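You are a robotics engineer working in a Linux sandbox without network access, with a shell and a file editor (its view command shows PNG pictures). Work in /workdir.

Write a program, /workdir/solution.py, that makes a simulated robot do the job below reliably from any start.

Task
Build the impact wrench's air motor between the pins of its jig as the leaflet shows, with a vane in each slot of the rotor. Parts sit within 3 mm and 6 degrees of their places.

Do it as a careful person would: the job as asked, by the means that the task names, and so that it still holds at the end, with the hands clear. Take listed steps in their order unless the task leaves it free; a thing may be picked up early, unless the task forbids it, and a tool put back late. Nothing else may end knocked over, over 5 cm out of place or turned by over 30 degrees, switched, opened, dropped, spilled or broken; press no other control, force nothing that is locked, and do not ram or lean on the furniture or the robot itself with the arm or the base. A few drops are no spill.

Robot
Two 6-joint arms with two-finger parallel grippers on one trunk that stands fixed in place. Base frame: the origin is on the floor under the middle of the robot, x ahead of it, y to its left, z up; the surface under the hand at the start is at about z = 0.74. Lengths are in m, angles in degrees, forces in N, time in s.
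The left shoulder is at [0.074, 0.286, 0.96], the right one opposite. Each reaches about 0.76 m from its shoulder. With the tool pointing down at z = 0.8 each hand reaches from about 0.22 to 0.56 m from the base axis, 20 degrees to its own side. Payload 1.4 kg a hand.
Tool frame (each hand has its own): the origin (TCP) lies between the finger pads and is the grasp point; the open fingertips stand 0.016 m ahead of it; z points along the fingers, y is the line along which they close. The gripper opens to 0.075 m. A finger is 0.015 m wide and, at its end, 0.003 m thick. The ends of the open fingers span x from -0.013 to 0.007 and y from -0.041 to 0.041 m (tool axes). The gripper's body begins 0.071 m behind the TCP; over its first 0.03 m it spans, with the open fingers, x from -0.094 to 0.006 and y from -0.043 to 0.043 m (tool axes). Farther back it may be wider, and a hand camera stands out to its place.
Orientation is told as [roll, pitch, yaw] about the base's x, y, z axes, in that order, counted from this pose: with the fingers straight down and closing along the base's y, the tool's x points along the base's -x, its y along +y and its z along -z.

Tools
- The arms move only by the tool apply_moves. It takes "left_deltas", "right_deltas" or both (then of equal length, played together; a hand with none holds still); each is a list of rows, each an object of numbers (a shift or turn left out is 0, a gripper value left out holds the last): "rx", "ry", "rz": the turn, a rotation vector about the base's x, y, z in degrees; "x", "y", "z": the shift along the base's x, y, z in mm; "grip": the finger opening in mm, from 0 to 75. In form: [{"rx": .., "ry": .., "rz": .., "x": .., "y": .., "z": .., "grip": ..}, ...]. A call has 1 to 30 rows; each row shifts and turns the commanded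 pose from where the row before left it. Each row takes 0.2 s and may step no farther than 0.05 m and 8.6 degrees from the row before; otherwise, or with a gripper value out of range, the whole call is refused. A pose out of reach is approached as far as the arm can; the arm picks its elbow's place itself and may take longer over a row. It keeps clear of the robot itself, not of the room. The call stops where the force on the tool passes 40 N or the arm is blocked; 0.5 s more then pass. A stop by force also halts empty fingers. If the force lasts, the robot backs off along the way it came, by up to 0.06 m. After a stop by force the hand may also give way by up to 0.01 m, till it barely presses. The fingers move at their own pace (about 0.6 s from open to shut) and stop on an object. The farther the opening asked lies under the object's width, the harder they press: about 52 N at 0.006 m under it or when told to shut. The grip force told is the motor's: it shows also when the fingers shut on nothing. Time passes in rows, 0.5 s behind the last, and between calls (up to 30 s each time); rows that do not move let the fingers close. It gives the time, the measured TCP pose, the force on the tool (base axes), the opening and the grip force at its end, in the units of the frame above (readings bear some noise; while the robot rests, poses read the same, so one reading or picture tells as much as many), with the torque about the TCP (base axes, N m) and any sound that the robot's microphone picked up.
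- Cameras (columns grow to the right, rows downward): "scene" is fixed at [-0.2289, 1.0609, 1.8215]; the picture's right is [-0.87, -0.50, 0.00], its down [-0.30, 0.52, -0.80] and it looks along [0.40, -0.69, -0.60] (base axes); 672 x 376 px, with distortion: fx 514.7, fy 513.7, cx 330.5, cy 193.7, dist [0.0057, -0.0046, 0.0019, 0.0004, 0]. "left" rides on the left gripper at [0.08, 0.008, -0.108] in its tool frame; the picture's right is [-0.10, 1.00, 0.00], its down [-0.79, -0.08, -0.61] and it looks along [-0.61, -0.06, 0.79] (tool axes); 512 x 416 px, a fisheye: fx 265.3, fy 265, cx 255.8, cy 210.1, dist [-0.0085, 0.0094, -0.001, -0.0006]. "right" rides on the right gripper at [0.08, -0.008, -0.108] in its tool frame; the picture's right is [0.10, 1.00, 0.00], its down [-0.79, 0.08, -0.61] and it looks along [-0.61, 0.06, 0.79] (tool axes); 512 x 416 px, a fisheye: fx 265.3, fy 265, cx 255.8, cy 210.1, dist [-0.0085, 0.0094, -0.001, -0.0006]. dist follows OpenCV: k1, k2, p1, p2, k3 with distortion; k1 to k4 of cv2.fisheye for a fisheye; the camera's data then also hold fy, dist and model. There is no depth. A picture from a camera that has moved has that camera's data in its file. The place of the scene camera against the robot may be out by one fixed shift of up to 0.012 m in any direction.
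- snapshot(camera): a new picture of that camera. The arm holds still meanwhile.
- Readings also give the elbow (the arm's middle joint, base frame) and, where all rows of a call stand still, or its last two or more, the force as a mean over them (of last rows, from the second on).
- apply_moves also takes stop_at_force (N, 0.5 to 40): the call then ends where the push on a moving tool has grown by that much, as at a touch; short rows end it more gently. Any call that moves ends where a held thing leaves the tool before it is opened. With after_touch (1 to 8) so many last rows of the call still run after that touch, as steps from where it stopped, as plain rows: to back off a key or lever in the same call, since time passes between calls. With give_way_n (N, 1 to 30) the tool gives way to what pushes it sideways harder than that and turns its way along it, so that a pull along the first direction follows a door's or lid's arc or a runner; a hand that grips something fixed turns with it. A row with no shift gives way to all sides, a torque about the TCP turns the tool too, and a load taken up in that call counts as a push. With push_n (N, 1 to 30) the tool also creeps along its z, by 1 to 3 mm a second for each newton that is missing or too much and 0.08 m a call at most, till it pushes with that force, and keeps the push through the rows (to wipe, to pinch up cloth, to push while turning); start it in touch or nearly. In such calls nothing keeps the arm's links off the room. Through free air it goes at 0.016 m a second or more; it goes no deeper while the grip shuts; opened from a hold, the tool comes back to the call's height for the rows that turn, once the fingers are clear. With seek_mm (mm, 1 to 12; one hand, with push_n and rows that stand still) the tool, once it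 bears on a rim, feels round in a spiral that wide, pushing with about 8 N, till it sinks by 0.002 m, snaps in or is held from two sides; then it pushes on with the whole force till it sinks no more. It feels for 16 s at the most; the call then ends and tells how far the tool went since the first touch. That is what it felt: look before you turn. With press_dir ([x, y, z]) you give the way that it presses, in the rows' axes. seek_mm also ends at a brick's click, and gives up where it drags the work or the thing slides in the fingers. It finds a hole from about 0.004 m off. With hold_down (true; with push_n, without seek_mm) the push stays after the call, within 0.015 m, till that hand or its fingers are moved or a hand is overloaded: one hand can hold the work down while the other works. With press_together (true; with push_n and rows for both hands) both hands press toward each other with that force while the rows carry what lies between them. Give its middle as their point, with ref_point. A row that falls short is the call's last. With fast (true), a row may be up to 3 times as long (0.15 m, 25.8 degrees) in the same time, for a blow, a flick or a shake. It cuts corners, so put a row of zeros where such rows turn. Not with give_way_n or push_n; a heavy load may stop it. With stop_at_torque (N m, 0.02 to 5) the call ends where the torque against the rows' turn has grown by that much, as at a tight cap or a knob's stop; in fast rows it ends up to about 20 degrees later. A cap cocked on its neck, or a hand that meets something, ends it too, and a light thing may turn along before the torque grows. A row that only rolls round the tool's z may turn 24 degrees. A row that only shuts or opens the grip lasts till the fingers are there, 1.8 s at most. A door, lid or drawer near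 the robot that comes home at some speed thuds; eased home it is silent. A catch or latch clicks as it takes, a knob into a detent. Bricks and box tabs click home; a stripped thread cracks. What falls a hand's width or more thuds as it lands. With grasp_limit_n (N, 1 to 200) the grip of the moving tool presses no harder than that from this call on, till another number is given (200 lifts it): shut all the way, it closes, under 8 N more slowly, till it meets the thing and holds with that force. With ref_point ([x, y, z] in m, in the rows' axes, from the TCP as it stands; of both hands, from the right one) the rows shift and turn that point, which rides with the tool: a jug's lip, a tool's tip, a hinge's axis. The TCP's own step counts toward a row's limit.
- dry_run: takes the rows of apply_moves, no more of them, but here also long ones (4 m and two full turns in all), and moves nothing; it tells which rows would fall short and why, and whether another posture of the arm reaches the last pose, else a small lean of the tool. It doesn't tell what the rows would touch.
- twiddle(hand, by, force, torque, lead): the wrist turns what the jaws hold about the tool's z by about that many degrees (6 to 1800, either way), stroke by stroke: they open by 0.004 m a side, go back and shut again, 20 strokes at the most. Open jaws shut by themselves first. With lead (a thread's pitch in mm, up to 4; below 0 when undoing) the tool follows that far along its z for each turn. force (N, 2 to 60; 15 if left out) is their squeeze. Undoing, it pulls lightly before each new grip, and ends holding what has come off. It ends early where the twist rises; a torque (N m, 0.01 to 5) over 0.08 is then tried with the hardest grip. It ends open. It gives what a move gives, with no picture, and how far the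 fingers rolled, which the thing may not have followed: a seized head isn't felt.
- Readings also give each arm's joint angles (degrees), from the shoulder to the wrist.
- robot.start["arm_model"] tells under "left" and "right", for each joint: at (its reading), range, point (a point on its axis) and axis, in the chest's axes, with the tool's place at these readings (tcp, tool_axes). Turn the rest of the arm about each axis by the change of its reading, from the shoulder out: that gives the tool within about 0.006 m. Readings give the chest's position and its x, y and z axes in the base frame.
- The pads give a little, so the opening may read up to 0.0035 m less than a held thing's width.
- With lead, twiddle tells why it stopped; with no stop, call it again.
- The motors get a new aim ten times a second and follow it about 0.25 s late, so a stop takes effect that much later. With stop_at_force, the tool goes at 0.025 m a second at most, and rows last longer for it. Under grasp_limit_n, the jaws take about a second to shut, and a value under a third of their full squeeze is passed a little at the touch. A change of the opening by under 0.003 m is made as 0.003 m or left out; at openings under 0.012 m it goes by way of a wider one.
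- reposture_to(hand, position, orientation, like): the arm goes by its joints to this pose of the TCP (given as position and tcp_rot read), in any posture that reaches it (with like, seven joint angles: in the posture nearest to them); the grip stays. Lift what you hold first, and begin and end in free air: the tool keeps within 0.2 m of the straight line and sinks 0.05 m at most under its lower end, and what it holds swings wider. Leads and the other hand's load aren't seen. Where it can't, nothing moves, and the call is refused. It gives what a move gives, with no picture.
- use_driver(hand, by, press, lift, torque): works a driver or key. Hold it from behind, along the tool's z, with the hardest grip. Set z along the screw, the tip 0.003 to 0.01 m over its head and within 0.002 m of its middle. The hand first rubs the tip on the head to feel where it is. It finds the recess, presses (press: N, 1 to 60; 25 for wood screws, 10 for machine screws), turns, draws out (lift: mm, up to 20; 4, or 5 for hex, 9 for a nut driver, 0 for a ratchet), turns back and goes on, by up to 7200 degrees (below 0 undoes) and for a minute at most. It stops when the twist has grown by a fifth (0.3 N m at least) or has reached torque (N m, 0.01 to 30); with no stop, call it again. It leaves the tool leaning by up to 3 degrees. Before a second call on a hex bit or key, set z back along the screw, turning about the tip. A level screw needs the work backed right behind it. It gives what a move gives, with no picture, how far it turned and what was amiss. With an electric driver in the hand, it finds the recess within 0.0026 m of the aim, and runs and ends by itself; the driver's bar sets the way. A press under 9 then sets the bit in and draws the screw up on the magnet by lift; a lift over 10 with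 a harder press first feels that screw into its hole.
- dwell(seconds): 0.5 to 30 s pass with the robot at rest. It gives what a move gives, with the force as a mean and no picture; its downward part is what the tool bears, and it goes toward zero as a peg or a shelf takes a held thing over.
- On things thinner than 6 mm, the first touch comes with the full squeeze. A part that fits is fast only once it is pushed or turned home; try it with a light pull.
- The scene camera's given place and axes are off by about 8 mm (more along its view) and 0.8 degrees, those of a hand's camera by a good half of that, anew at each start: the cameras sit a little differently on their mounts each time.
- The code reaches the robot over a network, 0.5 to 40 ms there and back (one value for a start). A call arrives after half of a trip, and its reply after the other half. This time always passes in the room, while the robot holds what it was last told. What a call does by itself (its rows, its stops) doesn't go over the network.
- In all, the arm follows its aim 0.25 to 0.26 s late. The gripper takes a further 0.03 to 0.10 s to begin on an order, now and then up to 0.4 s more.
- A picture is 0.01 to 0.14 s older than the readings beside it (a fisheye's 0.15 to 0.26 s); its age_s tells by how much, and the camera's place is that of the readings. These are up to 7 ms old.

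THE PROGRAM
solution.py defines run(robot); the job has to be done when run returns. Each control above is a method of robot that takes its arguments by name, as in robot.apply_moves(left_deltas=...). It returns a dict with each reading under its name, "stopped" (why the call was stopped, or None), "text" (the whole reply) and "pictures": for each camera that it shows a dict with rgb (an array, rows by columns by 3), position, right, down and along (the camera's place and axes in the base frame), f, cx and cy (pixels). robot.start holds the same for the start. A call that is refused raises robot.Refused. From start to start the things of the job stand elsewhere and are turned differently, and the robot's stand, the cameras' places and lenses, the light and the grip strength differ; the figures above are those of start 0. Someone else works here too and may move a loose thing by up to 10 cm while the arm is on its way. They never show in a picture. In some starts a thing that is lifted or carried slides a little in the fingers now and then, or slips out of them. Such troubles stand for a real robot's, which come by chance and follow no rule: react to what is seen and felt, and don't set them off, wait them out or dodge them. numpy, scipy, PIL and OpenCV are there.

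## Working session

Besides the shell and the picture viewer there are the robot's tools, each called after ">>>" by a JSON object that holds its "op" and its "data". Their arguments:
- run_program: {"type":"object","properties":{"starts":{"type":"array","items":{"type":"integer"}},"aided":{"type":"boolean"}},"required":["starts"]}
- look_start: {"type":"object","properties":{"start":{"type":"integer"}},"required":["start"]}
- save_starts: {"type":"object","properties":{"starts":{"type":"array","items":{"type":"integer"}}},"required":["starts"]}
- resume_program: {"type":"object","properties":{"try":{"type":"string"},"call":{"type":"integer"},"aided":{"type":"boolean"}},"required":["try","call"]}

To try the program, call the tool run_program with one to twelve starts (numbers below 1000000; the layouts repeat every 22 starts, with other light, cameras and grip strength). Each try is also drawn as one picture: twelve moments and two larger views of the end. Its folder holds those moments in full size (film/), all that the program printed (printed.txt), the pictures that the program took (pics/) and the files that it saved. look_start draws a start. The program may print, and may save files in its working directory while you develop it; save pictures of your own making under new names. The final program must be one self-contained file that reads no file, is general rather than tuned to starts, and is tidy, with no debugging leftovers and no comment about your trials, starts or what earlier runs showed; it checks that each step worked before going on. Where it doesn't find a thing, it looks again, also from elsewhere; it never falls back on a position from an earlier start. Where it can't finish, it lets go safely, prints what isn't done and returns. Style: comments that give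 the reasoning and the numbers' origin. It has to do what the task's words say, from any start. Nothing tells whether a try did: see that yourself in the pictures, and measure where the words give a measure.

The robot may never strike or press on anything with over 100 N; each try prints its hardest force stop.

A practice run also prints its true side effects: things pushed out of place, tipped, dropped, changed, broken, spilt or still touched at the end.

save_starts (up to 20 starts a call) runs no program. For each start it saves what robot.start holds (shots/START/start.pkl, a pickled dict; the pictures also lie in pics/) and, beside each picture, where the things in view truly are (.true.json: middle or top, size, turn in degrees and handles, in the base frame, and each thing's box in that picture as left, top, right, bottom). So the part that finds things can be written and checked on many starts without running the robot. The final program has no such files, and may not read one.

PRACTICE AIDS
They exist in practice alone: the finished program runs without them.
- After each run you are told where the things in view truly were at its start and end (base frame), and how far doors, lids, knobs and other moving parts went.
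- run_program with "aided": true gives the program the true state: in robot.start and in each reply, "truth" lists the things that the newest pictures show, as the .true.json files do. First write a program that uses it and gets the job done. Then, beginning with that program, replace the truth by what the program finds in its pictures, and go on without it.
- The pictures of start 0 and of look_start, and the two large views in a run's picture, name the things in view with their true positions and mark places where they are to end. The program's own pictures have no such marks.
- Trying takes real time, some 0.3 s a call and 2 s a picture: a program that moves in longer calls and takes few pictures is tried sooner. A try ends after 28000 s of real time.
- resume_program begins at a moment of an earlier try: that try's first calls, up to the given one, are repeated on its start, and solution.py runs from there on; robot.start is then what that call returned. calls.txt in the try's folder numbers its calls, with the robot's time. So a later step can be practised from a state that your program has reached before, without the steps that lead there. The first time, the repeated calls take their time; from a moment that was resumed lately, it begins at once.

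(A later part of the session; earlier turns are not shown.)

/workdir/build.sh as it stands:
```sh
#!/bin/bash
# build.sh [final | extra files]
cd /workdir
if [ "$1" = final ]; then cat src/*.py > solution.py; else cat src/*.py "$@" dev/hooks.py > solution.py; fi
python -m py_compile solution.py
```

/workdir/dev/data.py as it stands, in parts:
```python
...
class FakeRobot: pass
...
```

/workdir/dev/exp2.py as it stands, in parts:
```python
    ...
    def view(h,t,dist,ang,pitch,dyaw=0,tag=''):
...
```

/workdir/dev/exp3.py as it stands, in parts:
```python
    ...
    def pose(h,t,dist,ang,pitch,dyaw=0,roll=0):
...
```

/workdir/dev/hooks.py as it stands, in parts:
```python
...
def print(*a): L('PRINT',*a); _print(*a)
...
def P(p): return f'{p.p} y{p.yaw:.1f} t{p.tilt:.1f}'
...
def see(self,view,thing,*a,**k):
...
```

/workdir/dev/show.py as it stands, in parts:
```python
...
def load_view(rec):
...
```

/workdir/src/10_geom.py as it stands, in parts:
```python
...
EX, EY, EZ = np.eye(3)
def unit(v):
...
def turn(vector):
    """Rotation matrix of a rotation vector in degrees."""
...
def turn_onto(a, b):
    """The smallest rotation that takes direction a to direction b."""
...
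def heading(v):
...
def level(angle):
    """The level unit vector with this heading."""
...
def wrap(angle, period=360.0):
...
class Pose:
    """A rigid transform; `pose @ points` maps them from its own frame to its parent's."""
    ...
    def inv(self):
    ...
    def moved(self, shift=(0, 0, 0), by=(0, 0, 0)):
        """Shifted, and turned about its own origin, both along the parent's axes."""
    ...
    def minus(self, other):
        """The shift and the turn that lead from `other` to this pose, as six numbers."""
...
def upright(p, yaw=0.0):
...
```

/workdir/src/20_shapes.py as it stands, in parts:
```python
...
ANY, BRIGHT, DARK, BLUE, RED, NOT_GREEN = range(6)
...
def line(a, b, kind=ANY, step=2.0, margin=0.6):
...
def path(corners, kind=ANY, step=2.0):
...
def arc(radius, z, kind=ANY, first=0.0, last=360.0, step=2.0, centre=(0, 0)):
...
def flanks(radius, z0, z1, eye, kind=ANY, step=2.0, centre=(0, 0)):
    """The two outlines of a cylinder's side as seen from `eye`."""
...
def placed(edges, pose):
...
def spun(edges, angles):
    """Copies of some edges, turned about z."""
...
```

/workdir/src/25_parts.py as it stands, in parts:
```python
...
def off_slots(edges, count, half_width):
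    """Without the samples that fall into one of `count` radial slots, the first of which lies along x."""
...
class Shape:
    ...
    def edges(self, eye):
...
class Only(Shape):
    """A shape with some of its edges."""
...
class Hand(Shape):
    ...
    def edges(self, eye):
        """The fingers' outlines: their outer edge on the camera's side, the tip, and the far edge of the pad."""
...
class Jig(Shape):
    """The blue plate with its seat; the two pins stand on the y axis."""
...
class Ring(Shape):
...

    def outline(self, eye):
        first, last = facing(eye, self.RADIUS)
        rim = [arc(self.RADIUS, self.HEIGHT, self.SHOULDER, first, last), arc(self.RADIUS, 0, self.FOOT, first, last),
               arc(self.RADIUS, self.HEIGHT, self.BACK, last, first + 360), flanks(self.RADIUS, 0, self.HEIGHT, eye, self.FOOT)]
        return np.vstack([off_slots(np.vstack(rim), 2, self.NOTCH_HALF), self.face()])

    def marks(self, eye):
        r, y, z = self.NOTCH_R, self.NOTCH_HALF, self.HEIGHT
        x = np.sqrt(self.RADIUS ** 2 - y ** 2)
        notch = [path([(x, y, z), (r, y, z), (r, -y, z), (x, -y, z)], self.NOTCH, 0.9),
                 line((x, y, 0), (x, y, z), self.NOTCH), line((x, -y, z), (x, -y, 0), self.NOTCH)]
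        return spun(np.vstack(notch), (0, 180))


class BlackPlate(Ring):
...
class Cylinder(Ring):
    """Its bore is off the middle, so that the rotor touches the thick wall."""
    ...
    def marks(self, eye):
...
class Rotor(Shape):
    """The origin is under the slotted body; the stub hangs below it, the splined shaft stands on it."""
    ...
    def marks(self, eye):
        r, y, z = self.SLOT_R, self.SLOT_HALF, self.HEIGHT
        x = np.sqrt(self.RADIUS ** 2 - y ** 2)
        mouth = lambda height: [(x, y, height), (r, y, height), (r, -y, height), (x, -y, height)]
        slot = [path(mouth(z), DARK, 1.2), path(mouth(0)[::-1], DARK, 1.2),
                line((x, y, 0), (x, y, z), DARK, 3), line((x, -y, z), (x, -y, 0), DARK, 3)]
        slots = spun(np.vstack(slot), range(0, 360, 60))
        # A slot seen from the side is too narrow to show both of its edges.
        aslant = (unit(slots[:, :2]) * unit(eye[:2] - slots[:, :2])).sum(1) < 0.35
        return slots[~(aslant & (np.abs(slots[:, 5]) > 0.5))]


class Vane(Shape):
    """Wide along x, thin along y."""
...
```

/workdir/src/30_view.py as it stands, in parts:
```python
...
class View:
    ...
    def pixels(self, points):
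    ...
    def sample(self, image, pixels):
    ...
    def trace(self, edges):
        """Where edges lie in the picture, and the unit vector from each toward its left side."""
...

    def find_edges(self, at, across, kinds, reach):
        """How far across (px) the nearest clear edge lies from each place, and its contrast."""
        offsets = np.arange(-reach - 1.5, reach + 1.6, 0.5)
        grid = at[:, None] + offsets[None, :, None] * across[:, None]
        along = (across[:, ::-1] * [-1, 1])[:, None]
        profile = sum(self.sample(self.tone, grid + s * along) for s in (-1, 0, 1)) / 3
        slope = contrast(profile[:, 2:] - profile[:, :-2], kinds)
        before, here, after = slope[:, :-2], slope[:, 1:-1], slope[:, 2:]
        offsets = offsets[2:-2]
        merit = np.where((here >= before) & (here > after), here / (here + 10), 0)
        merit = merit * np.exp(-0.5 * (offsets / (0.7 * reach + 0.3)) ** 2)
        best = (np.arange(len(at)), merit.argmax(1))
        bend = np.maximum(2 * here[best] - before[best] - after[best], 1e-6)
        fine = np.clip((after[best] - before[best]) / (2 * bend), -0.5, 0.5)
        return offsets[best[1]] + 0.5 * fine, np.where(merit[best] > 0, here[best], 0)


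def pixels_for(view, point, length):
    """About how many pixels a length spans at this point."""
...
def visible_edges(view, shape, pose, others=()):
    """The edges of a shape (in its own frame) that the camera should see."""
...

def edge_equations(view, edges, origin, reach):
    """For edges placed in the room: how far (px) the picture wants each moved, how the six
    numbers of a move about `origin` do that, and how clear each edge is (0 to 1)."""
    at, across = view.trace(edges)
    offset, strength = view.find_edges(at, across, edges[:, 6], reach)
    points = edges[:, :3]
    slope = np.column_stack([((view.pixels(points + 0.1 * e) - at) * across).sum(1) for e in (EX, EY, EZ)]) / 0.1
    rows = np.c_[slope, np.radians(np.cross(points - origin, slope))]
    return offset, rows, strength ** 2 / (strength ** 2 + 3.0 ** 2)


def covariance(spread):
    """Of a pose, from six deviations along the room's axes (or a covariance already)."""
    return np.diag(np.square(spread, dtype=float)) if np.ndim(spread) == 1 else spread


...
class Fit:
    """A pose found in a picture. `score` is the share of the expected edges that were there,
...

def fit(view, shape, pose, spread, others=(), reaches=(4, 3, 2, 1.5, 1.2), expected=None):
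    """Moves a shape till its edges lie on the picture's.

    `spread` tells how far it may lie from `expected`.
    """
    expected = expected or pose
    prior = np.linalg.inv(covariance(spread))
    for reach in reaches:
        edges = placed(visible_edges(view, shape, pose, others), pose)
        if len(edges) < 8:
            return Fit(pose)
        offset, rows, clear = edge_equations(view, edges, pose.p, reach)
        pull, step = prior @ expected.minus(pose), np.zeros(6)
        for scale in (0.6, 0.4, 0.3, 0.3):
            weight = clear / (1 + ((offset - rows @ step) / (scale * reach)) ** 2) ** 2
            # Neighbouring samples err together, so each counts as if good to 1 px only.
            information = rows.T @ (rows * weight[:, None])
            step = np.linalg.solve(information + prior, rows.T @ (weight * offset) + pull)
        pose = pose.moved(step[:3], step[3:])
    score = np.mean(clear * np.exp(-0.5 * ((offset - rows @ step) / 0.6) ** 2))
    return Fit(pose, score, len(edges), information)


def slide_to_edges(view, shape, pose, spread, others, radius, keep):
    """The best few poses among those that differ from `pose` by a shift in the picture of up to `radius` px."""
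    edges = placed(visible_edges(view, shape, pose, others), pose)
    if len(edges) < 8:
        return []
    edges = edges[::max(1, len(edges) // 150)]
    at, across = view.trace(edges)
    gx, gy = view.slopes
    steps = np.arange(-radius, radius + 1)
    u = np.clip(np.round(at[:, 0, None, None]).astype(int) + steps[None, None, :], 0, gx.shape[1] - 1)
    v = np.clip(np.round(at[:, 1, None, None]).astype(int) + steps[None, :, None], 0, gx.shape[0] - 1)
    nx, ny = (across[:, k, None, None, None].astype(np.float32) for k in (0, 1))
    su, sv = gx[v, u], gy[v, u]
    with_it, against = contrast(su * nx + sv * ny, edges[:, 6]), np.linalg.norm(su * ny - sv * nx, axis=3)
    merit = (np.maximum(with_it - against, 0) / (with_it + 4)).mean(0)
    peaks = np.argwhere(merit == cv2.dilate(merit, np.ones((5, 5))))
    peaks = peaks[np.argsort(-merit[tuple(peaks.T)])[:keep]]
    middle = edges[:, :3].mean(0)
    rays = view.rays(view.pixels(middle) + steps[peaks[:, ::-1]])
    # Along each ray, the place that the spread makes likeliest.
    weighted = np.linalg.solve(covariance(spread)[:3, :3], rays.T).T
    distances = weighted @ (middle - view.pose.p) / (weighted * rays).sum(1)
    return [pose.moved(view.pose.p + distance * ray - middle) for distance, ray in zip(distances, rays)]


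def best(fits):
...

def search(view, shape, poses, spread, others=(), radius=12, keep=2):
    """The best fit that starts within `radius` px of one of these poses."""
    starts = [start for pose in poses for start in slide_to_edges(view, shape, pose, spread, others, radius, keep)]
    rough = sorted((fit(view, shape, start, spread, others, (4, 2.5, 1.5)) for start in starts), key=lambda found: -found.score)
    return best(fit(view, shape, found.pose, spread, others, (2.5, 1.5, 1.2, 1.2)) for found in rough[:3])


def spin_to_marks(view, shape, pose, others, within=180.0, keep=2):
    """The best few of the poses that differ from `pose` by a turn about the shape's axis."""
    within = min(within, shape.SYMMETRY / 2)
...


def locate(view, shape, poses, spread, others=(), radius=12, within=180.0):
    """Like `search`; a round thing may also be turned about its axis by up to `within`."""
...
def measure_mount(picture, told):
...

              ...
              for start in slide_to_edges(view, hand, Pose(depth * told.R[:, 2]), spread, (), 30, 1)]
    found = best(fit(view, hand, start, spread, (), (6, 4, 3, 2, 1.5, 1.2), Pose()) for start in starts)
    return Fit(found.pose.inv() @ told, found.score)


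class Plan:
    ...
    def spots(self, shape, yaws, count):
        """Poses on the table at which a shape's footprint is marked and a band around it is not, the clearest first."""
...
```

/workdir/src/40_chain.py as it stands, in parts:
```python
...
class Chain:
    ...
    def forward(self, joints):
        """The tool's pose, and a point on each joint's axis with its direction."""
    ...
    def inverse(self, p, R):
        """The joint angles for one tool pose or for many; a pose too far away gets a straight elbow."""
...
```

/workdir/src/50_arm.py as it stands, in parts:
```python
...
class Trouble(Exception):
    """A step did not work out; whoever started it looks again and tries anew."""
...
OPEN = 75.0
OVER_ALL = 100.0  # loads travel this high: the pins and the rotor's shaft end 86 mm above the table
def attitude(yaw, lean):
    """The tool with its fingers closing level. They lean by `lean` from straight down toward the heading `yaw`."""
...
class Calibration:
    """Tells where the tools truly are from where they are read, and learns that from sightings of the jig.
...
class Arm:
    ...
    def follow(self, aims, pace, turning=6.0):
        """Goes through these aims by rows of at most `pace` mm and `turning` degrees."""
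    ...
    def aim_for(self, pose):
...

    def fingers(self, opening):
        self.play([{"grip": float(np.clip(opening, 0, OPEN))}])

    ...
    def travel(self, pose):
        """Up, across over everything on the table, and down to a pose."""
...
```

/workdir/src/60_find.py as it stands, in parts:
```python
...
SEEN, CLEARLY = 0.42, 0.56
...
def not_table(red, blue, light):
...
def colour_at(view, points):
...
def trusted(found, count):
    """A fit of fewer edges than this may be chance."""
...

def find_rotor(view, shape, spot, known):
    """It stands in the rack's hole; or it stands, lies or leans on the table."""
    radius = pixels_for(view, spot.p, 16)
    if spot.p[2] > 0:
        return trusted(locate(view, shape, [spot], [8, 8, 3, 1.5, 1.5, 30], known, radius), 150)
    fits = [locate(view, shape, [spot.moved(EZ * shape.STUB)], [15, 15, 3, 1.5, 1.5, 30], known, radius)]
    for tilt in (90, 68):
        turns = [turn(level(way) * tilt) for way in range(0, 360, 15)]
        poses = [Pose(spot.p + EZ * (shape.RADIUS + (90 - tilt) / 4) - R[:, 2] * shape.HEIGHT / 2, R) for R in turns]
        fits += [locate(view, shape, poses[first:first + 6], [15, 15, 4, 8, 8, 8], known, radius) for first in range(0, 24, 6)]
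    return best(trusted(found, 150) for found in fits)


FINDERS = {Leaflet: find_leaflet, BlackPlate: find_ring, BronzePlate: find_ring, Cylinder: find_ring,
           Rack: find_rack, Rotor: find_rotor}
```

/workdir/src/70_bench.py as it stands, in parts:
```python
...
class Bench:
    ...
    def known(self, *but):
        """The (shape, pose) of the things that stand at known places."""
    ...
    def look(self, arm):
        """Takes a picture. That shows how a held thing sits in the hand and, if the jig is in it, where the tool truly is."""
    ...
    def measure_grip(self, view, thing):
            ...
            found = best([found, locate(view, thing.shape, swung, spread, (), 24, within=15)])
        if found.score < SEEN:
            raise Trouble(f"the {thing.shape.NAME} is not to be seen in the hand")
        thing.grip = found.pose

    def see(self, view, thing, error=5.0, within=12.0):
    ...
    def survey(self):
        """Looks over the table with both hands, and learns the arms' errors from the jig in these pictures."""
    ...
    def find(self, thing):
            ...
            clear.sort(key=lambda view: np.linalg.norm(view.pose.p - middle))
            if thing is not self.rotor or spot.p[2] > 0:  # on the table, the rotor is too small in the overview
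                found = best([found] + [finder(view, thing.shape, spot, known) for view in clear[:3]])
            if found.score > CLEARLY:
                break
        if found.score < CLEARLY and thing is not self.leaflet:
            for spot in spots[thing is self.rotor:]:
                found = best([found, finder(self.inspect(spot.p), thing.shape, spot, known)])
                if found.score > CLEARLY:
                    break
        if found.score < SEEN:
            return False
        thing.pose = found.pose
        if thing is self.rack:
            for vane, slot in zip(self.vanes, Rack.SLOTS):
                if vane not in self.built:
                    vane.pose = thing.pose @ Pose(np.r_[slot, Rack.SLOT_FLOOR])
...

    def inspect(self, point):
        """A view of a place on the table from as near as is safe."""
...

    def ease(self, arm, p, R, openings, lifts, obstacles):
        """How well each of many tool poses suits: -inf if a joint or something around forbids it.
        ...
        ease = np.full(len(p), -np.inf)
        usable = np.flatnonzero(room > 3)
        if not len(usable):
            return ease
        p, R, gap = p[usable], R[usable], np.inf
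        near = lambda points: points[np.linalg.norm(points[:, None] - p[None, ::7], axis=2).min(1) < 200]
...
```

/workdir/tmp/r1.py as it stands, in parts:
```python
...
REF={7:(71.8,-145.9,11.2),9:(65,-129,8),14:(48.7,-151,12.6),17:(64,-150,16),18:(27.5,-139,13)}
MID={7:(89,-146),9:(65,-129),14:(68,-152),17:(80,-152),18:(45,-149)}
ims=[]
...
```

View /workdir/tmp/a.png

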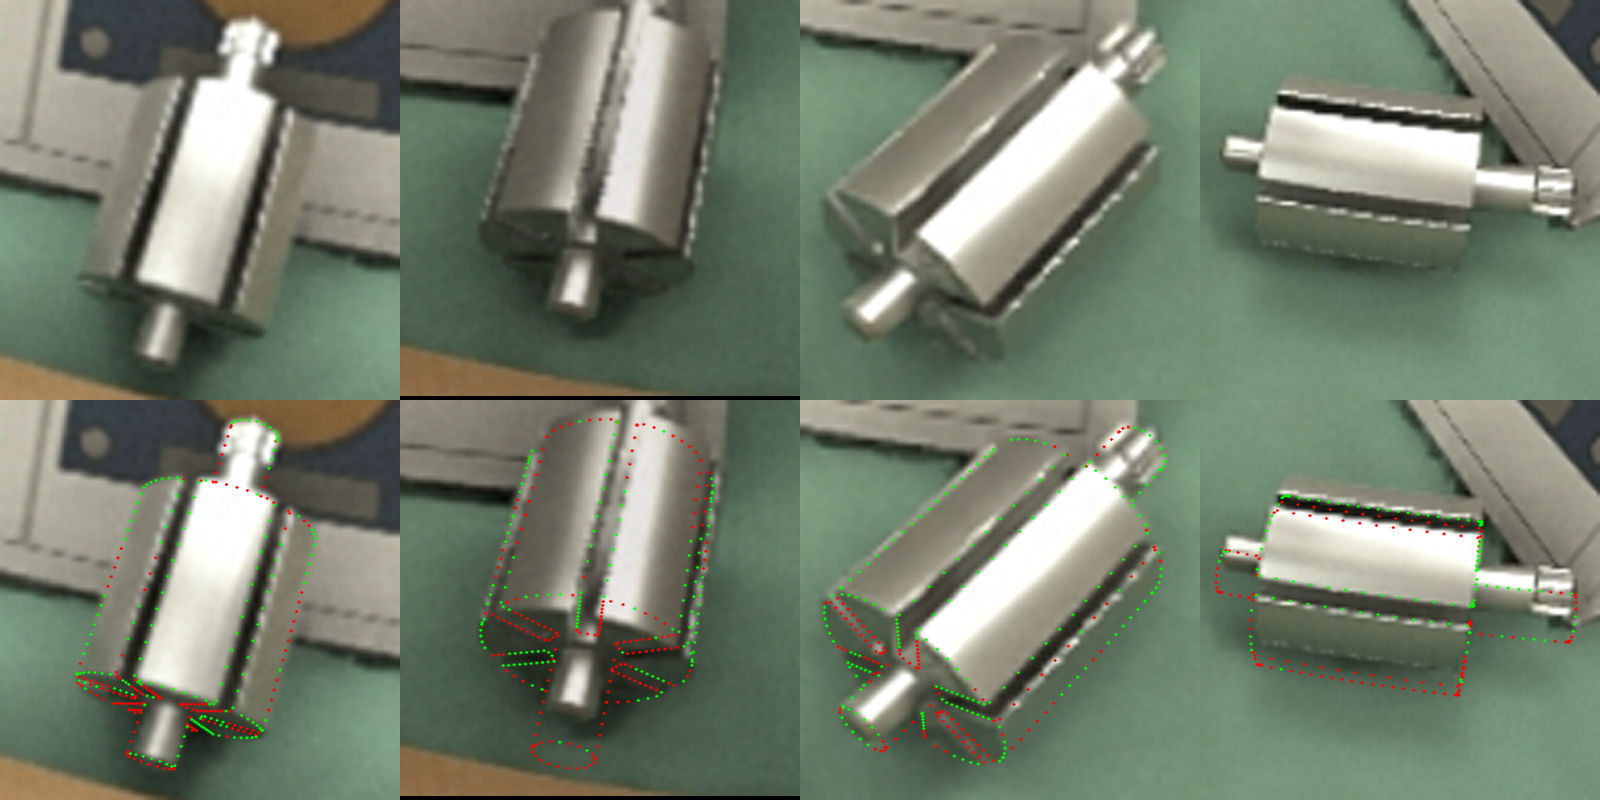

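```bash
cd /workdir && python - <<'E'
p='/workdir/src/30_view.py'; s=open(p).read()
s=s.replace('''"""The best few poses among those that differ from `pose` by a shift in the picture of up to `radius` px."""''','''"""The best few poses among those that differ from `pose` by a shift in the picture of up to `radius` px, with their merits."""''')
s=s.replace('''    return [pose.moved(view.pose.p + distance * ray - middle) for distance, ray in zip(distances, rays)]
''','''    return [Fit(pose.moved(view.pose.p + distance * ray - middle), merit[tuple(peak)]) for distance, ray, peak in zip(distances, rays, peaks)]
''')
old=s[s.index('def search('):s.index('def spin_to_marks')]
new='''def ranked(fits, count):
    return sorted(fits, key=lambda found: -found.score)[:count]


def search(view, shape, poses, spread, others=(), radius=12, keep=2, weigh=lambda found: found):
    """The best fit that starts within `radius` px of one of these poses; `weigh` may mark fits down."""
    starts = [weigh(start) for pose in poses for start in slide_to_edges(view, shape, pose, spread, others, radius, keep)]
    rough = [weigh(fit(view, shape, start.pose, spread, others, (4, 2.5, 1.5))) for start in ranked(starts, 6 + len(starts) // 10)]
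    return best(weigh(fit(view, shape, found.pose, spread, others, (2.5, 1.5, 1.2, 1.2))) for found in ranked(rough, 3))


'''
s=s.replace(old,new)
s=s.replace("found = best(fit(view, hand, start, spread,","found = best(fit(view, hand, start.pose, spread,")
open(p,'w').write(s)
p='/workdir/src/25_parts.py'; s=open(p).read()
old=s[s.index('        slot = [path(mouth(z)'):s.index('        slots = spun(')]
new='''        # An end face shows its slots unless it is seen at a glancing angle; the lower one lies in the shade.
        up = unit(eye - EZ * z / 2)[2]
        slot = [line((x, y, 0), (x, y, z), ANY), line((x, -y, z), (x, -y, 0), ANY)]
        slot += [path(mouth(z), DARK, 1.2)] if up > 0.25 else [path(mouth(0)[::-1], ANY, 4)] if up < -0.5 else []
'''
s=s.replace(old,new)
open(p,'w').write(s)
p='/workdir/src/60_find.py'; s=open(p).read()
old=s[s.index('def find_rotor'):s.index('FINDERS =')]
new='''def find_rotor(view, shape, spot, known):
    """It stands in the rack's hole; or it stands, lies or leans on the table."""
    radius = pixels_for(view, spot.p, 22)
    if spot.p[2] > 0:
        return trusted(locate(view, shape, [spot], [8, 8, 3, 1.5, 1.5, 30], known, radius), 150)
    standing = trusted(locate(view, shape, [spot.moved(EZ * shape.STUB)], [15, 15, 3, 1.5, 1.5, 30], known, radius), 150)
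    if standing.score > CLEARLY:
        return standing

    def on_metal(found):
        """The stub and the shaft are easily mixed up, but neither lies where the picture shows the table."""
        ends = [found.pose @ line(EZ * z, EZ * (z + 6))[:, :3] for z in (-9, shape.HEIGHT + 4, shape.SHAFT_TOP - 8)]
        return Fit(found.pose, found.score * 0.7 ** sum(not not_table(*colour_at(view, end)) for end in ends), found.count)

    poses = [Pose(spot.p + EZ * (shape.RADIUS + (90 - tilt) / 4), turn(level(way) * tilt))
             @ upright(-EZ * shape.HEIGHT / 2, way + spin) for tilt in (90, 68) for way in range(0, 360, 10) for spin in (0, 20, 40)]
    return best([standing, trusted(search(view, shape, poses, [15, 15, 4, 8, 8, 8], known, radius, 1, on_metal), 150)])


'''
s=s.replace(old,new)
open(p,'w').write(s)
E
sed -i 's/17:(80,-152)/17:(84,-153)/' tmp/r1.py; python tmp/r1.py
```

```text
7 29 0.63/224 [  89.34 -146.53   20.79] tilt 61 way -2 | 7 29 0.62/224 [  89.37 -146.5    20.77] tilt 61 way -2 | 26.6s
7 41 0.43/253 [  84.19 -150.81   23.22] tilt 67 way -2 | 7 41 0.65/216 [  91.47 -142.09   17.03] tilt 60 way -2 | 38.0s
7 44 0.49/228 [  84.41 -141.71   24.19] tilt 64 way -2 | 7 44 0.57/238 [  91.26 -146.88   21.14] tilt 61 way 0 | 39.4s
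9 29 0.78/331 [  64.71 -129.37   28.07] tilt 1 way -173 | 9 29 0.78/331 [  64.72 -129.36   28.06] tilt 1 way -173 | 0.3s
14 29 0.71/248 [  67.79 -152.52   13.45] tilt 90 way -3 | 14 29 0.71/248 [  67.83 -152.52   13.42] tilt 89 way -3 | 28.7s
14 35 0.54/263 [  63.07 -155.14   17.72] tilt 91 way -1 | 14 35 0.68/269 [  67.65 -150.58   13.43] tilt 90 way -3 | 35.4s
14 38 0.44/333 [  67.68 -151.25   15.17] tilt 91 way 177 | 14 38 0.70/250 [  67.22 -150.84   15.12] tilt 90 way -2 | 38.2s
17 29 0.47/255 [  78.42 -151.71   27.33] tilt 66 way -8 | 17 29 0.49/249 [  81.3  -151.96   15.76] tilt 90 way -7 | 29.2s
18 32 0.53/258 [  42.14 -148.09   23.07] tilt 76 way -38 | 18 32 0.51/252 [  44.87 -148.18   15.69] tilt 88 way -32 | 27.0s
18 46 0.54/253 [  41.35 -151.88   15.04] tilt 89 way -33 | 18 46 0.63/230 [  44.86 -148.41   13.83] tilt 90 way -32 | 35.2s
18 49 0.59/236 [  40.71 -152.11   15.04] tilt 89 way -33 | 18 49 0.70/212 [  43.26 -147.52   13.42] tilt 90 way -33 | 35.6s
18 52 0.64/330 [  45.49 -151.01   13.49] tilt 91 way 146 | 18 52 0.55/251 [  44.04 -150.03   14.6 ] tilt 89 way -33 | 40.0s
```

```bash
cd /workdir && python - <<'E'
p='/workdir/src/30_view.py'; s=open(p).read()
old=s[s.index('def edge_equations'):s.index('def covariance')]
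new='''def edge_equations(view, edges, origin, reach):
    """For edges placed in the room: how far (px) the picture wants each moved, how the six
    numbers of a move about `origin` do that, and how clear each edge is (0 to 1)."""
    at, across = view.trace(edges)
    offset, strength = view.find_edges(at, across, edges[:, 6], reach)
    slope = view.per_mm(edges[:, :3], across)
    rows = np.c_[slope, np.radians(np.cross(edges[:, :3] - origin, slope))]
    return offset, rows, strength ** 2 / (strength ** 2 + 3.0 ** 2)


'''
s=s.replace(old,new)
s=s.replace('''    def find_edges(self''','''    def per_mm(self, points, directions):
        """How many pixels each point moves along its direction in the picture for 1 mm along x, y and z."""
        at = self.pixels(points)
        return np.column_stack([((self.pixels(points + 0.1 * e) - at) * directions).sum(1) for e in (EX, EY, EZ)]) / 0.1

    def find_edges(self''')
s=s.replace('''def fit(view, shape, pose, spread, others=(), reaches=(4, 3, 2, 1.5, 1.2), expected=None):
    """Moves a shape till its edges lie on the picture's.
''','''def fit(views, shape, pose, spread, others=(), reaches=(4, 3, 2, 1.5, 1.2), expected=None):
    """Moves a shape till its edges lie on those of a view, or of a list of views.
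''')
old=s[s.index('        edges = placed(visible_edges(view, shape, pose, others), pose)\n        if len(edges) < 8:\n            return Fit(pose)'):s.index('        pull, step')]
new='''        sights = [(view, placed(visible_edges(view, shape, pose, others), pose)) for view in np.atleast_1d(views)]
        equations = [edge_equations(view, edges, pose.p, reach) for view, edges in sights if len(edges) >= 8]
        if not equations:
            return Fit(pose)
        offset, rows, clear = (np.concatenate(parts) for parts in zip(*equations))
'''
s=s.replace(old,new).replace("return Fit(pose, score, len(edges), information)","return Fit(pose, score, len(rows), information)")
s=s.replace('''keep=2, weigh=lambda found: found):
    """The best fit that starts within `radius` px of one of these poses; `weigh` may mark fits down."""
    starts = [weigh(start) for''','''keep=2):
    """The best fit that starts within `radius` px of one of these poses."""
    starts = [start for''').replace("[weigh(fit(view, shape, start.pose, spread, others, (4, 2.5, 1.5))) for start in ranked(starts, 6 + len(starts) // 10)]","[fit(view, shape, start.pose, spread, others, (4, 2.5, 1.5)) for start in ranked(starts, 6)]").replace("best(weigh(fit(view, shape, found.pose, spread, others, (2.5, 1.5, 1.2, 1.2))) for","best(fit(view, shape, found.pose, spread, others, (2.5, 1.5, 1.2, 1.2)) for")
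open(p,'w').write(s)
p='/workdir/src/60_find.py'; s=open(p).read()
old=s[s.index('def find_rotor'):s.index('FINDERS =')]
new='''def find_standing_rotor(view, shape, spot, known):
    """In the rack's hole, or on its stub."""
    pose = upright(np.r_[spot.p[:2], max(spot.p[2], shape.STUB)])
    return trusted(locate(view, shape, [pose], [12, 12, 3, 1.5, 1.5, 30], known, pixels_for(view, spot.p, 22)), 150)


def grain(views, middle, count):
    """The few directions, level or sloping, along which most edges near a point run in all these views."""
    steps = np.arange(-18, 19, 1.5)
    points = middle + np.stack(np.meshgrid(steps, steps, [0, 10]), -1).reshape(-1, 3)
    ways, slopes = np.meshgrid(np.arange(0, 180, 4), np.arange(-40, 41, 5), indexing="ij")
    directions = (attitude(ways.ravel(), slopes.ravel()) @ -EX).reshape(ways.shape + (3,))
    votes = 0
    for view in views:
        change = np.column_stack([view.sample(slope, view.pixels(points)).mean(1) for slope in view.slopes])
        weight = np.minimum(np.linalg.norm(change, axis=1), 15)
        # Seen from the camera, a direction along its line of sight would fit every edge.
        seen = unit(directions - (directions @ unit(middle - view.pose.p))[..., None] * unit(middle - view.pose.p))
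        votes = votes + np.log(np.exp(-0.5 * (seen @ unit(view.per_mm(points, change)).T / 0.07) ** 2) @ weight + 1)
    peaks = np.argwhere(votes == cv2.dilate(votes, np.ones((7, 7))))
    return directions[tuple(peaks[np.argsort(-votes[tuple(peaks.T)])[:count]].T)]


def find_fallen_rotor(views, shape, spot, known):
    """Lying or leaning. Its slots give its axis; it takes views from two sides to tell its ends apart."""
    middle, spread = spot.p + EZ * shape.RADIUS, [15, 15, 5, 6, 6, 6]
    poses = [Pose(middle, turn_onto(EZ, end * axis)) @ upright(-EZ * shape.HEIGHT / 2, spin)
             for axis in grain(views, middle, 2) for end in (1, -1) for spin in (0, 15, 30, 45)]
    starts = [start for view in views for pose in poses
              for start in slide_to_edges(view, shape, pose, spread, known, pixels_for(view, middle, 24), 1)]
    fits = [fit(views, shape, start.pose, spread, known, (5, 4, 3, 2.5)) for start in ranked(starts, 24)]
    flipped = Pose(EZ * shape.HEIGHT, turn(EX * 180))

    def judged(pose):
        """The views agree to about 1 mm only, so each gets a fit of its own."""
        pose = fit(views, shape, pose, spread, known, (3, 2.5, 2)).pose
        scores = [[fit(view, part, pose, [1] * 6, known, (2, 1.2)).score for part in (shape, Only(shape, shape.ends))] for view in views]
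        return Fit(pose, np.mean(scores))

    return best(judged(pose) for found in ranked(fits, 3) for pose in (found.pose, found.pose @ flipped))


'''
s=s.replace(old,new).replace("Rotor: find_rotor}","Rotor: find_standing_rotor}")
open(p,'w').write(s)
p='/workdir/src/25_parts.py'; s=open(p).read()
old=s[s.index('    def outline(self, eye):\n        rim = off_slots(np.vstack([arc(self.RADIUS, self.HEIGHT)'):s.index('    def marks(self, eye):\n        r, y, z = self.SLOT_R')]
new='''    def ends(self, eye):
        return np.vstack([flanks(self.SHAFT_R - 0.3, self.HEIGHT, self.SHAFT_TOP, eye), arc(self.SHAFT_R, self.SHAFT_TOP, step=1.5),
                          flanks(self.STUB_R, -self.STUB, 0, eye), arc(self.STUB_R, -self.STUB, step=1.5)])

    def outline(self, eye):
        rim = off_slots(np.vstack([arc(self.RADIUS, self.HEIGHT), arc(self.RADIUS, 0)]), 6, self.SLOT_HALF)
        return np.vstack([rim, flanks(self.RADIUS, 0, self.HEIGHT, eye), self.ends(eye)])

'''
s=s.replace(old,new)
open(p,'w').write(s)
E
cat > tmp/r1.py <<'E'
import sys; sys.argv=sys.argv[:1]+['x']+sys.argv[1:]; __name__='x'
exec(open('/workdir/dev/show.py').read())
import time
MID={7:(89,-146),9:(65,-129),14:(68,-152),17:(80,-152),18:(45,-149)}
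ims=[]
for S,ns in ((7,(29,44)),(7,(41,44)),(14,(29,35)),(14,(35,38)),(17,(29,32)),(18,(32,49)),(18,(32,52)),(18,(46,52))):
    V=pickle.load(open(f'runs/012_start{S}/views.pkl','rb'))
    vs=[load_view(V[n]) for n in ns]; known=[(s,p) for s,p,g in vs[0].T if p and not isinstance(s,Rotor)]; sh=Rotor(); t0=time.time()
    for d in ((-18,0),(0,6)):
        sp=Pose(np.r_[np.array(MID[S])+d,0]); f=find_fallen_rotor(vs,sh,sp,known)
        print(S,ns,'%.2f'%(f.score),(f.pose@(EZ*20)).round(),'tilt %.0f way %.0f'%(f.pose.tilt,heading(f.pose.R[:,2])),[(round(heading(a)),round(57*a[2])) for a in grain(vs,sp.p+EZ*18,2)],end=' | ')
    print('%.1fs'%(time.time()-t0))
E
python tmp/r1.py
```

```text
7 (29, 44) 0.52 [  90. -147.   22.] tilt 62 way -1 [(0, 28), (176, -28)] | 7 (29, 44) 0.52 [  90. -147.   21.] tilt 63 way -1 [(0, 24), (176, -24)] | 11.7s
7 (41, 44) 0.50 [  88. -146.   23.] tilt 62 way -1 [(176, -28), (0, 24)] | 7 (41, 44) 0.50 [  93. -149.   19.] tilt 63 way -1 [(0, 24), (176, -28)] | 8.2s
14 (29, 35) 0.56 [  65. -152.   16.] tilt 89 way -3 [(0, -5), (176, 0)] | 14 (29, 35) 0.56 [  65. -152.   16.] tilt 90 way -3 [(0, -5), (176, -5)] | 8.2s
14 (35, 38) 0.59 [  67. -151.   15.] tilt 90 way -3 [(176, 0), (0, 0)] | 14 (35, 38) 0.60 [  67. -151.   15.] tilt 90 way -3 [(176, 0), (0, 0)] | 8.5s
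17 (29, 32) 0.53 [  78. -153.   18.] tilt 79 way -6 [(176, -10), (0, 37)] | 17 (29, 32) 0.53 [  83. -154.   17.] tilt 77 way -5 [(176, -19), (0, 10)] | 6.7s
18 (32, 49) 0.56 [  43. -150.   16.] tilt 89 way -34 [(144, -5), (0, -28)] | 18 (32, 49) 0.55 [  43. -150.   16.] tilt 89 way -33 [(144, -5), (0, -28)] | 12.2s
18 (32, 52) 0.55 [  44. -150.   15.] tilt 90 way -33 [(148, 5), (68, 28)] | 18 (32, 52) 0.47 [  44. -148.   17.] tilt 104 way -29 [(152, 15), (168, 37)] | 9.8s
18 (46, 52) 0.52 [  43. -149.   16.] tilt 91 way -32 [(148, 5), (176, 28)] | 18 (46, 52) 0.57 [  43. -150.   15.] tilt 90 way -33 [(152, 5), (20, -37)] | 8.3s
```

```bash
cd /workdir && python - <<'E'
p='/workdir/src/60_find.py'; s=open(p).read()
s=s.replace("np.arange(0, 180, 4)","np.arange(-88, 92, 4)")
open(p,'w').write(s)
p='/workdir/src/70_bench.py'; s=open(p).read()
old=s[s.index("            if thing is not self.rotor or spot.p[2] > 0"):s.index("        if found.score < SEEN:\n            return False\n        thing.pose = found.pose\n        if thing is self.rack")]
new='''            found = best([found] + [finder(view, thing.shape, spot, known) for view in clear[:3]])
            if found.score > CLEARLY:
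                break
        if found.score < CLEARLY and thing is not self.leaflet:
            for spot in spots[thing is self.rotor:]:
                views = [self.inspect(spot.p)]
                found = best([found, finder(views[0], thing.shape, spot, known)])
                if found.score < CLEARLY and thing is self.rotor:
                    for _ in range(2):
                        views.append(self.inspect(spot.p, views))
                    found = best([found, find_fallen_rotor(views, thing.shape, spot, known)])
                if found.score > CLEARLY or found.score > SEEN and len(views) > 1:
                    break
'''
s=s.replace(old,new)
old=s[s.index("    def inspect("):s.index("    def ease(")]
new='''    def inspect(self, point, before=()):
        """A view of a place on the table from as near as is safe, and from another side than those before."""
        yaws, leans = (grid.ravel() for grid in np.meshgrid(np.arange(-100, 101, 10), np.arange(0, 51, 10)))
        R = attitude(yaws, leans)
        p = np.tile(point * [1, 1, 0] + EZ * (OVER_ALL + 18), (len(R), 1))
        apart = np.min([np.abs(wrap(yaws - heading(point - view.pose.p))) for view in before] + [60 + 0 * yaws], axis=0)
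        merits = np.array([self.ease(arm, p, R, [OPEN], [0], self.known()) for arm in self.arms])
        merits += 0.7 * apart - 0.2 * leans - 0.1 * np.abs(yaws)
        if merits.max() == -np.inf:
            raise Trouble("a place on the table is out of reach")
        side, choice = np.unravel_index(merits.argmax(), merits.shape)
        self.travel(self.arms[side], Pose(p[choice], R[choice]))
        return self.look(self.arms[side])

'''
s=s.replace(old,new)
s=s.replace('''        usable = np.flatnonzero(room > 3)
        if not len(usable):
            return ease
''','''        usable = np.flatnonzero(room > 3)
        if not len(usable):
            return ease
''')
open(p,'w').write(s)
p='/workdir/src/50_arm.py'; s=open(p).read()
s=s.replace('''    def fingers(self''','''    def come_down(self, pose):
        """Friction and backlash leave each joint up to 0.3 degrees behind, which swallows a small step.
        So a fine move goes by way of a pose above, from which each joint arrives from the same side each time."""
        aim = self.aim_for(pose)
        joints = self.chain.inverse(aim.p + EZ * 8, aim.R)
        swung = self.chain.forward(joints + [0.6, 0, 0, 0, 1.5 * self.chain.against_waist, 1.5])[0]
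        self.follow([swung, aim], pace=4)

    def fingers(self''')
open(p,'w').write(s)
E
cat > tmp/k1.py <<'E'
exec(open('/workdir/dev/common.py').read())
st,L=survey(44); rb=FakeRobot(); rb.start=st; cal=Calibration()
for h in ('left','right'):
    a=Arm(rb,h,cal); p=np.array([520,0,830.]); R=attitude(30*(-a.outward),25); j=a.chain.inverse(p,R); print(h,j)
    for k in range(6): print(k,a.chain.forward(j+np.eye(6)[k])[0].minus(Pose(p,R)))
    print('down',a.chain.inverse(p-EZ*8,R)-j)
E
python tmp/k1.py
```

```text
left [-33.3   55.92  57.38  41.74 -91.39  -3.  ]
0 [ 5.12  8.04 -0.05 -0.    0.    1.  ]
1 [-2.01  1.26 -9.27  0.55  0.84 -0.  ]
2 [-4.14  2.66 -5.43  0.55  0.84 -0.  ]
3 [-3.5   2.24 -1.09  0.55  0.84 -0.  ]
4 [-1.64 -2.46 -0.06 -0.76  0.5  -0.42]
5 [ 0.34  0.63 -0.05  0.36 -0.21 -0.91]
down [ 0.    0.44  1.01 -1.45  0.    0.  ]
right [33.3  55.95 57.33 41.76 91.4   2.99]
0 [-5.3   7.96 -0.02 -0.   -0.    1.  ]
1 [-1.96 -1.32 -9.23 -0.55  0.83 -0.  ]
2 [-4.09 -2.72 -5.39 -0.55  0.83 -0.  ]
3 [-3.45 -2.29 -1.06 -0.55  0.83 -0.  ]
4 [ 1.58 -2.46  0.03 -0.76 -0.5  -0.42]
5 [-0.37  0.64 -0.02  0.36  0.21 -0.91]
down [ 0.    0.44  1.01 -1.45  0.    0.  ]
```

```bash
cd /workdir && python - <<'E'
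p='/workdir/src/50_arm.py'; s=open(p).read()
s=s.replace("aim.p + EZ * 8, aim.R)","aim.p + EZ * 10, aim.R)").replace("[0.6, 0, 0, 0, 1.5 * self.chain.against_waist, 1.5])[0]","[0.6, 0, 0, 0, 1.6, -1.5])[0]  # these three cancel at the TCP")
open(p,'w').write(s)
E
cat > src/80_moves.py <<'E'

# ---------------------------------------------------------------- taking things up and setting them down

PAD = 11.0  # the middle of the pads' ends lies this far ahead of the TCP


class Grasps:
    """Ways to hold a thing: tool poses (p, R) in its frame, and what each is worth beforehand.

    `place` gives the middle of the pads' ends for each lean, as (back from the axis, height).
    `width` is what the fingers meet, `opening` how wide they come, `lift` how far up they are clear of it.
    """

    def __init__(self, yaws, leans, places, width, opening, lift):
        rows = [(yaw, lean, *place) for yaw in yaws for lean in leans for place in places(lean)]
        self.yaw, self.lean, back, height = np.array(rows, float).T
        self.R = attitude(self.yaw, self.lean)
        self.p = np.outer(height, EZ) - back[:, None] * (attitude(self.yaw, 0) @ -EX) - PAD * self.R[..., 2]
        self.worth = -0.15 * np.abs(self.lean - 15) - 0.5 * back
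        self.width, self.opening, self.lift = width, opening, lift
        self.release = min(OPEN, max(width + 9, 13))  # under 12 mm the fingers go by way of a wider opening

    def tools(self, pose, which=slice(None)):
        return pose @ self.p[which], pose.R @ self.R[which]


def tip_drop(lean):
    """How far the fingers' lowest corner lies below the middle of the pads' ends."""
    return 5 * np.cos(np.radians(lean)) + 6.5 * np.abs(np.sin(np.radians(lean)))


def ring_grasps(shape):
    """Across the outside, away from the notches; an end plate with the fingertips 2 mm above its underside."""
    yaws = [yaw for yaw in range(0, 360, 6) if abs(wrap(yaw - 90, 180)) > 27]
    places = lambda lean: [(0, max(2 + tip_drop(lean), shape.HEIGHT - 13))]
    return Grasps(yaws, range(0, 51, 5), places, 2 * shape.RADIUS, OPEN, 35)


def level_yaws(pose, step):
    """Yaws in a thing's frame; if it lies, they include those at which the fingers close level."""
    return heading(pose.R[2]) + np.arange(0, 360, step)


def shaft_grasps(pose):
    leans = range(0, 51, 5) if pose.tilt < 20 else range(45, 71, 5)
    return Grasps(level_yaws(pose, 10 if pose.tilt < 20 else 180), leans, lambda lean: [(0, 52)], 2 * Rotor.SHAFT_R, 34, 30)


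def body_grasps(pose):
    """Of a rotor that lies: from above, with the pads' ends a little past its axis."""
    grasps = Grasps([heading(-pose.R[2])], range(40, 141, 5), lambda lean: [(-2, 14), (-2, 20)], 2 * Rotor.RADIUS, 60, 45)
    grasps.worth = -0.15 * np.abs(grasps.lean - 90)
    return grasps


def vane_grasps():
    """By the faces, at the top, so that most of it can go into its slot."""
    places = lambda lean: [(back, Vane.HEIGHT - 5) for back in (0, 1.5, 3, 4.5)]
    return Grasps([0, 180], range(5, 51, 5), places, 2 * Vane.HALF_Y, 24, 28)


class Move:
    """A plan: this arm takes the thing with the tool at `grasp` in the thing's frame, and brings it to `goal`."""

    def __init__(self, arm, thing, grasps, which, goal, merit):
        self.arm, self.thing, self.grasps, self.goal, self.merit = arm, thing, grasps, goal, merit
        self.grasp = Pose(grasps.p[which], grasps.R[which])


class Handling(Bench):
    def plan(self, thing, grasps, goals, worths=0.0, start=None, lift=None):
        """The best move of a thing to one of these goals, or None."""
        start, around, moves = start or thing.pose, self.known(thing), []
        lowest = lambda pose: (pose @ thing.shape.points)[:, 2].min()
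        for arm in self.arms:
            taking = grasps.worth + self.ease(arm, *grasps.tools(start), [grasps.opening], [0, grasps.lift + 10],
                                              around + [(thing.shape, start)])
            which = np.flatnonzero(taking > -np.inf)
            if len(which):
                p, R = (np.concatenate(parts) for parts in zip(*(grasps.tools(goal, which) for goal in goals)))
                lifts = [0, OVER_ALL - lowest(goals[0]) if lift is None else lift]
                setting = self.ease(arm, p, R, [grasps.width, grasps.release], lifts, around)
                merits = setting.reshape(len(goals), -1) + taking[which] + np.reshape(worths, (-1, 1))
                goal, grasp = np.unravel_index(merits.argmax(), merits.shape)
                moves.append(Move(arm, thing, grasps, which[grasp], goals[goal], merits.max()))
        return max((move for move in moves if move.merit > -np.inf), key=lambda move: move.merit, default=None)

    def close_on(self, move):
        """Brings the fingers around a thing, looking at it on the way, and shuts them."""
        arm, thing, grasps = move.arm, move.thing, move.grasps
        planned = thing.pose
        self.travel(arm, (thing.pose @ move.grasp).moved(EZ * grasps.lift))
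        arm.fingers(grasps.opening)
        for lift in (10, 0, 0, 0, None):
            view = self.look(arm)
            if not self.see_again(view, thing, 8 if lift else 4):
                raise Moved(thing)
            if np.abs(thing.pose.minus(planned)).max() > 15:
                raise Trouble(f"the {thing.shape.NAME} is not where it was")
            miss = np.abs((thing.pose @ move.grasp).minus(view.tool))
            if miss[:3].max() < 0.8 and miss[3:].max() < 1.5:
                break
            if lift is None and miss.max() > 2.5:
                raise Trouble(f"the hand doesn't get to the {thing.shape.NAME}")
            if lift:
                arm.move((thing.pose @ move.grasp).moved(EZ * lift))
            elif lift is not None:
                arm.come_down(thing.pose @ move.grasp)
        arm.fingers(0)
        if not -4 < arm.opening - grasps.width < 2 or arm.opening < 0.5:
            arm.fingers(grasps.release)
            raise Trouble(f"the fingers missed the {thing.shape.NAME}")
        # The pads have centred it between them.
        grip = view.tool.inv() @ thing.pose
        arm.held, thing.grip = thing, grip.moved(-EY * (grip @ (EZ * (move.grasp @ (EZ * PAD))[2]))[1])

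    def see_again(self, view, thing, error):
        return self.see(view, thing, error)

    def pick(self, move):
        self.close_on(move)
        move.arm.move(move.arm.goal.moved(EZ * (move.grasps.lift + 10)), pace=6)
        self.look(move.arm)

    def let_go(self, move):
        arm, thing = move.arm, move.thing
        thing.pose, thing.grip, arm.held = arm.goal @ thing.grip, None, None
        arm.fingers(move.grasps.release)
        arm.move(arm.goal.moved(EZ * move.grasps.lift), pace=6)

    def align(self, arm, target, within):
        """Brings the held thing to a pose in free air; `within` is the level distance that will do."""
        for _ in range(6):
            arm.come_down(target @ arm.held.grip.inv())
            view = self.look(arm)
            miss = target.minus(view.tool @ arm.held.grip)
            if np.linalg.norm(miss[:2]) < within and abs(miss[2]) < 1.2 and np.abs(miss[3:]).max() < 1.0:
                return
        if np.abs(miss).max() > 2:
            raise Trouble(f"the hand doesn't bring the {arm.held.shape.NAME} to its place")

    def lower(self, arm, target, wiggle=0.0):
        """Lowers the held thing to a pose; tells how far it stays above that.

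        The arm gives by about 1 mm per newton up and down, so a thing that stands on a rim bears on it lightly,
        and a wiggle (a widening spiral) lets it find the opening.
        """
        tool = target @ arm.held.grip.inv()
        spiral = [tool.moved(wiggle * min(1, (step + 4) / 20) * level(45 * step)) for step in range(24 if wiggle else 0)]
        arm.move(tool, *spiral, tool, pace=4)
        return (self.look(arm).tool @ arm.held.grip).p[2] - target.p[2]

    def enter(self, arm, goal, rim, within):
        """Starts the held thing into an opening, which it meets `rim` mm above its goal."""
        for attempt in range(3):
            self.align(arm, goal.moved(EZ * (rim + 3)), within)
            for wiggle in (0, 2 + attempt):
                if self.lower(arm, goal.moved(EZ * (rim - 7)), wiggle) < 3:
                    return
        raise Trouble(f"the {arm.held.shape.NAME} doesn't go in")

    def seat(self, arm, goal):
        """Lowers the held thing till it rests at its goal."""
        for wiggle in (0, 1.5, 2.5):
            if self.lower(arm, goal.moved(-EZ * 2), wiggle) < 3.2:
                return
        raise Trouble(f"the {arm.held.shape.NAME} doesn't go down to its seat")


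class Moved(Trouble):
    def __init__(self, thing):
        super().__init__(f"the {thing.shape.NAME} is gone from where it was")
        self.thing = thing
E
cat > src/90_job.py <<'E'

# ---------------------------------------------------------------- the job

ON_BLACK = Jig.SEAT + BlackPlate.HEIGHT
ON_CYLINDER = ON_BLACK + Cylinder.HEIGHT


class Job(Handling):
    def fit_ring(self, ring, height):
        # The leaflet has the cylinder's thick wall on the label's side.
        goals = [upright(EZ * height, yaw) for yaw in range(-90, 270, ring.shape.SYMMETRY)]
        move = self.plan(ring, ring_grasps(ring.shape), goals)
        self.pick(move)
        self.travel(move.arm, move.goal.moved(EZ * (Jig.PIN_TOP + 12 - height)) @ ring.grip.inv())
        self.look(move.arm)
        self.enter(move.arm, move.goal, Jig.PIN_TOP - height, 0.4)
        self.seat(move.arm, move.goal)
        self.let_go(move)
        self.see(self.look(move.arm), ring)
        self.built.append(ring)

    def fit_rotor(self):
        rotor = self.rotor
        move = self.plan(rotor, shaft_grasps(rotor.pose), [upright(EZ * ON_BLACK, yaw) for yaw in range(0, 360, 10)])
        self.pick(move)
        arm, bore = move.arm, self.cylinder.pose @ np.r_[Cylinder.BORE_AT, 0] * [1, 1, 0]
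        self.travel(arm, move.goal.moved(bore + EZ * (Cylinder.HEIGHT + 12)) @ rotor.grip.inv())
        self.look(arm)
        self.enter(arm, move.goal.moved(bore), Cylinder.HEIGHT, 1.0)
        arm.move(move.goal.moved(bore + EZ * 16) @ rotor.grip.inv(), pace=4)
        self.lower(arm, move.goal.moved(EZ * 14))
        self.seat(arm, move.goal)
        self.let_go(move)
        self.see(self.look(arm), rotor)
        self.built.append(rotor)


def run(robot):
    job = Job(robot)
    job.survey()
    job.fit_ring(job.black, Jig.SEAT)
    job.fit_ring(job.cylinder, ON_BLACK)
    job.fit_rotor()
    job.fit_ring(job.bronze, ON_CYLINDER)
E
cat >> dev/hooks.py <<'E'
_plan=Handling.plan
def plan(self,thing,*a,**k):
    t=time.process_time(); m=_plan(self,thing,*a,**k)
    def att(T): z=T.R[:,2]; yaw=heading(np.cross(T.R[:,1],EZ)); return f'yaw {yaw:.0f} lean {np.degrees(np.arctan2(z@level(yaw),-z[2])):.0f}'
    if m: L('plan',thing.shape.NAME,m.arm.side,'merit %.0f'%m.merit,'pick',att((k.get('start') or thing.pose)@m.grasp),'set',att(m.goal@m.grasp),'goal',P(m.goal),'%.1fs'%(time.process_time()-t))
    else: L('plan',thing.shape.NAME,'none %.1fs'%(time.process_time()-t))
    return m
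Handling.plan=plan
def traced(cls,name):
    f=getattr(cls,name)
    def g(self,*a,**k):
        L('>>',name,*[P(x) if isinstance(x,Pose) else x for x in a if isinstance(x,(Pose,int,float))]); r=f(self,*a,**k)
        if isinstance(r,float): L('<<',name,'%.1f'%r)
        return r
    setattr(cls,name,g)
for _m in ('align','lower','let_go','close_on'): traced(Handling,_m)
E
./build.sh
```

```text
(no output)
```

>>> {"op": "run_program", "data": {"starts": [0]}}

```text
start 0: the program ran to its end; ended at 34 s after 26 calls; force stops 0; side effects: none; picture: runs/013_start0/film.png
truly, at the start (base frame, m): black end plate middle [0.399, 0.132, 0.746], turned -38.0 degrees; motor cylinder middle [0.384, -0.029, 0.76], turned -17.0 degrees; slotted rotor middle [0.511, -0.147, 0.783], turned -91.0 degrees; bronze end plate middle [0.528, 0.141, 0.746], turned -145.0 degrees; fibre vane middle [0.401, -0.111, 0.764], turned -91.0 degrees; fibre vane middle [0.446, -0.111, 0.764], turned -91.0 degrees; fibre vane middle [0.4, -0.146, 0.764], turned -91.0 degrees; fibre vane middle [0.445, -0.146, 0.764], turned -91.0 degrees; fibre vane middle [0.4, -0.181, 0.764], turned -91.0 degrees; fibre vane middle [0.445, -0.181, 0.764], turned -91.0 degrees; chisel grease pot middle [0.346, -0.337, 0.76], turned -90.0 degrees; spare motor brush middle [0.421, -0.377, 0.754], turned -90.0 degrees; vane rack middle [0.463, -0.147, 0.749], turned -91.0 degrees; red pot lid middle [0.348, -0.428, 0.745], turned 90.0 degrees; spare motor brush middle [0.421, -0.437, 0.754], turned -90.0 degrees; care kit tray middle [0.181, -0.432, 0.752], turned -90.0 degrees
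truly, at the end (base frame, m): black end plate middle [0.399, 0.132, 0.746], turned -38.0 degrees; motor cylinder middle [0.384, -0.029, 0.76], turned -17.0 degrees; slotted rotor middle [0.511, -0.147, 0.783], turned -91.0 degrees; bronze end plate middle [0.528, 0.141, 0.746], turned -145.0 degrees; fibre vane middle [0.401, -0.111, 0.764], turned -91.0 degrees; fibre vane middle [0.446, -0.111, 0.764], turned -91.0 degrees; fibre vane middle [0.4, -0.146, 0.764], turned -91.0 degrees; fibre vane middle [0.445, -0.146, 0.764], turned -91.0 degrees; fibre vane middle [0.4, -0.181, 0.764], turned -91.0 degrees; fibre vane middle [0.445, -0.181, 0.764], turned -91.0 degrees; vane rack middle [0.463, -0.147, 0.749], turned -91.0 degrees; steel planet gear middle [0.366, 0.406, 0.746], turned -90.0 degrees; steel planet gear middle [0.366, 0.354, 0.746], turned -90.0 degrees; steel planet gear middle [0.366, 0.458, 0.746], turned -90.0 degrees; steel planet gear middle [0.366, 0.51, 0.746], turned -90.0 degrees; small ball bearing middle [0.421, 0.405, 0.744], turned -90.0 degrees
ing
    self.pick(move)
    ~~~~~~~~~^^^^^^
  File "solution.py", line 1396, in pick
    self.close_on(move)
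    ~~~~~~~~~~~~~^^^^^^
  File "solution.py", line 1566, in g
    L('>>',name,*[P(x) if isinstance(x,Pose) else x for x in a if isinstance(x,(Pose,int,float))]); r=f(self,*a,**k)
                                                                                                      ~^^^^^^^^^^^^^
  File "solution.py", line 1365, in close_on
    arm, thing, grasps = move.arm, move.thing, move.grasps
                         ^^^^^^^^
AttributeError: 'NoneType' object has no attribute 'arm'
```

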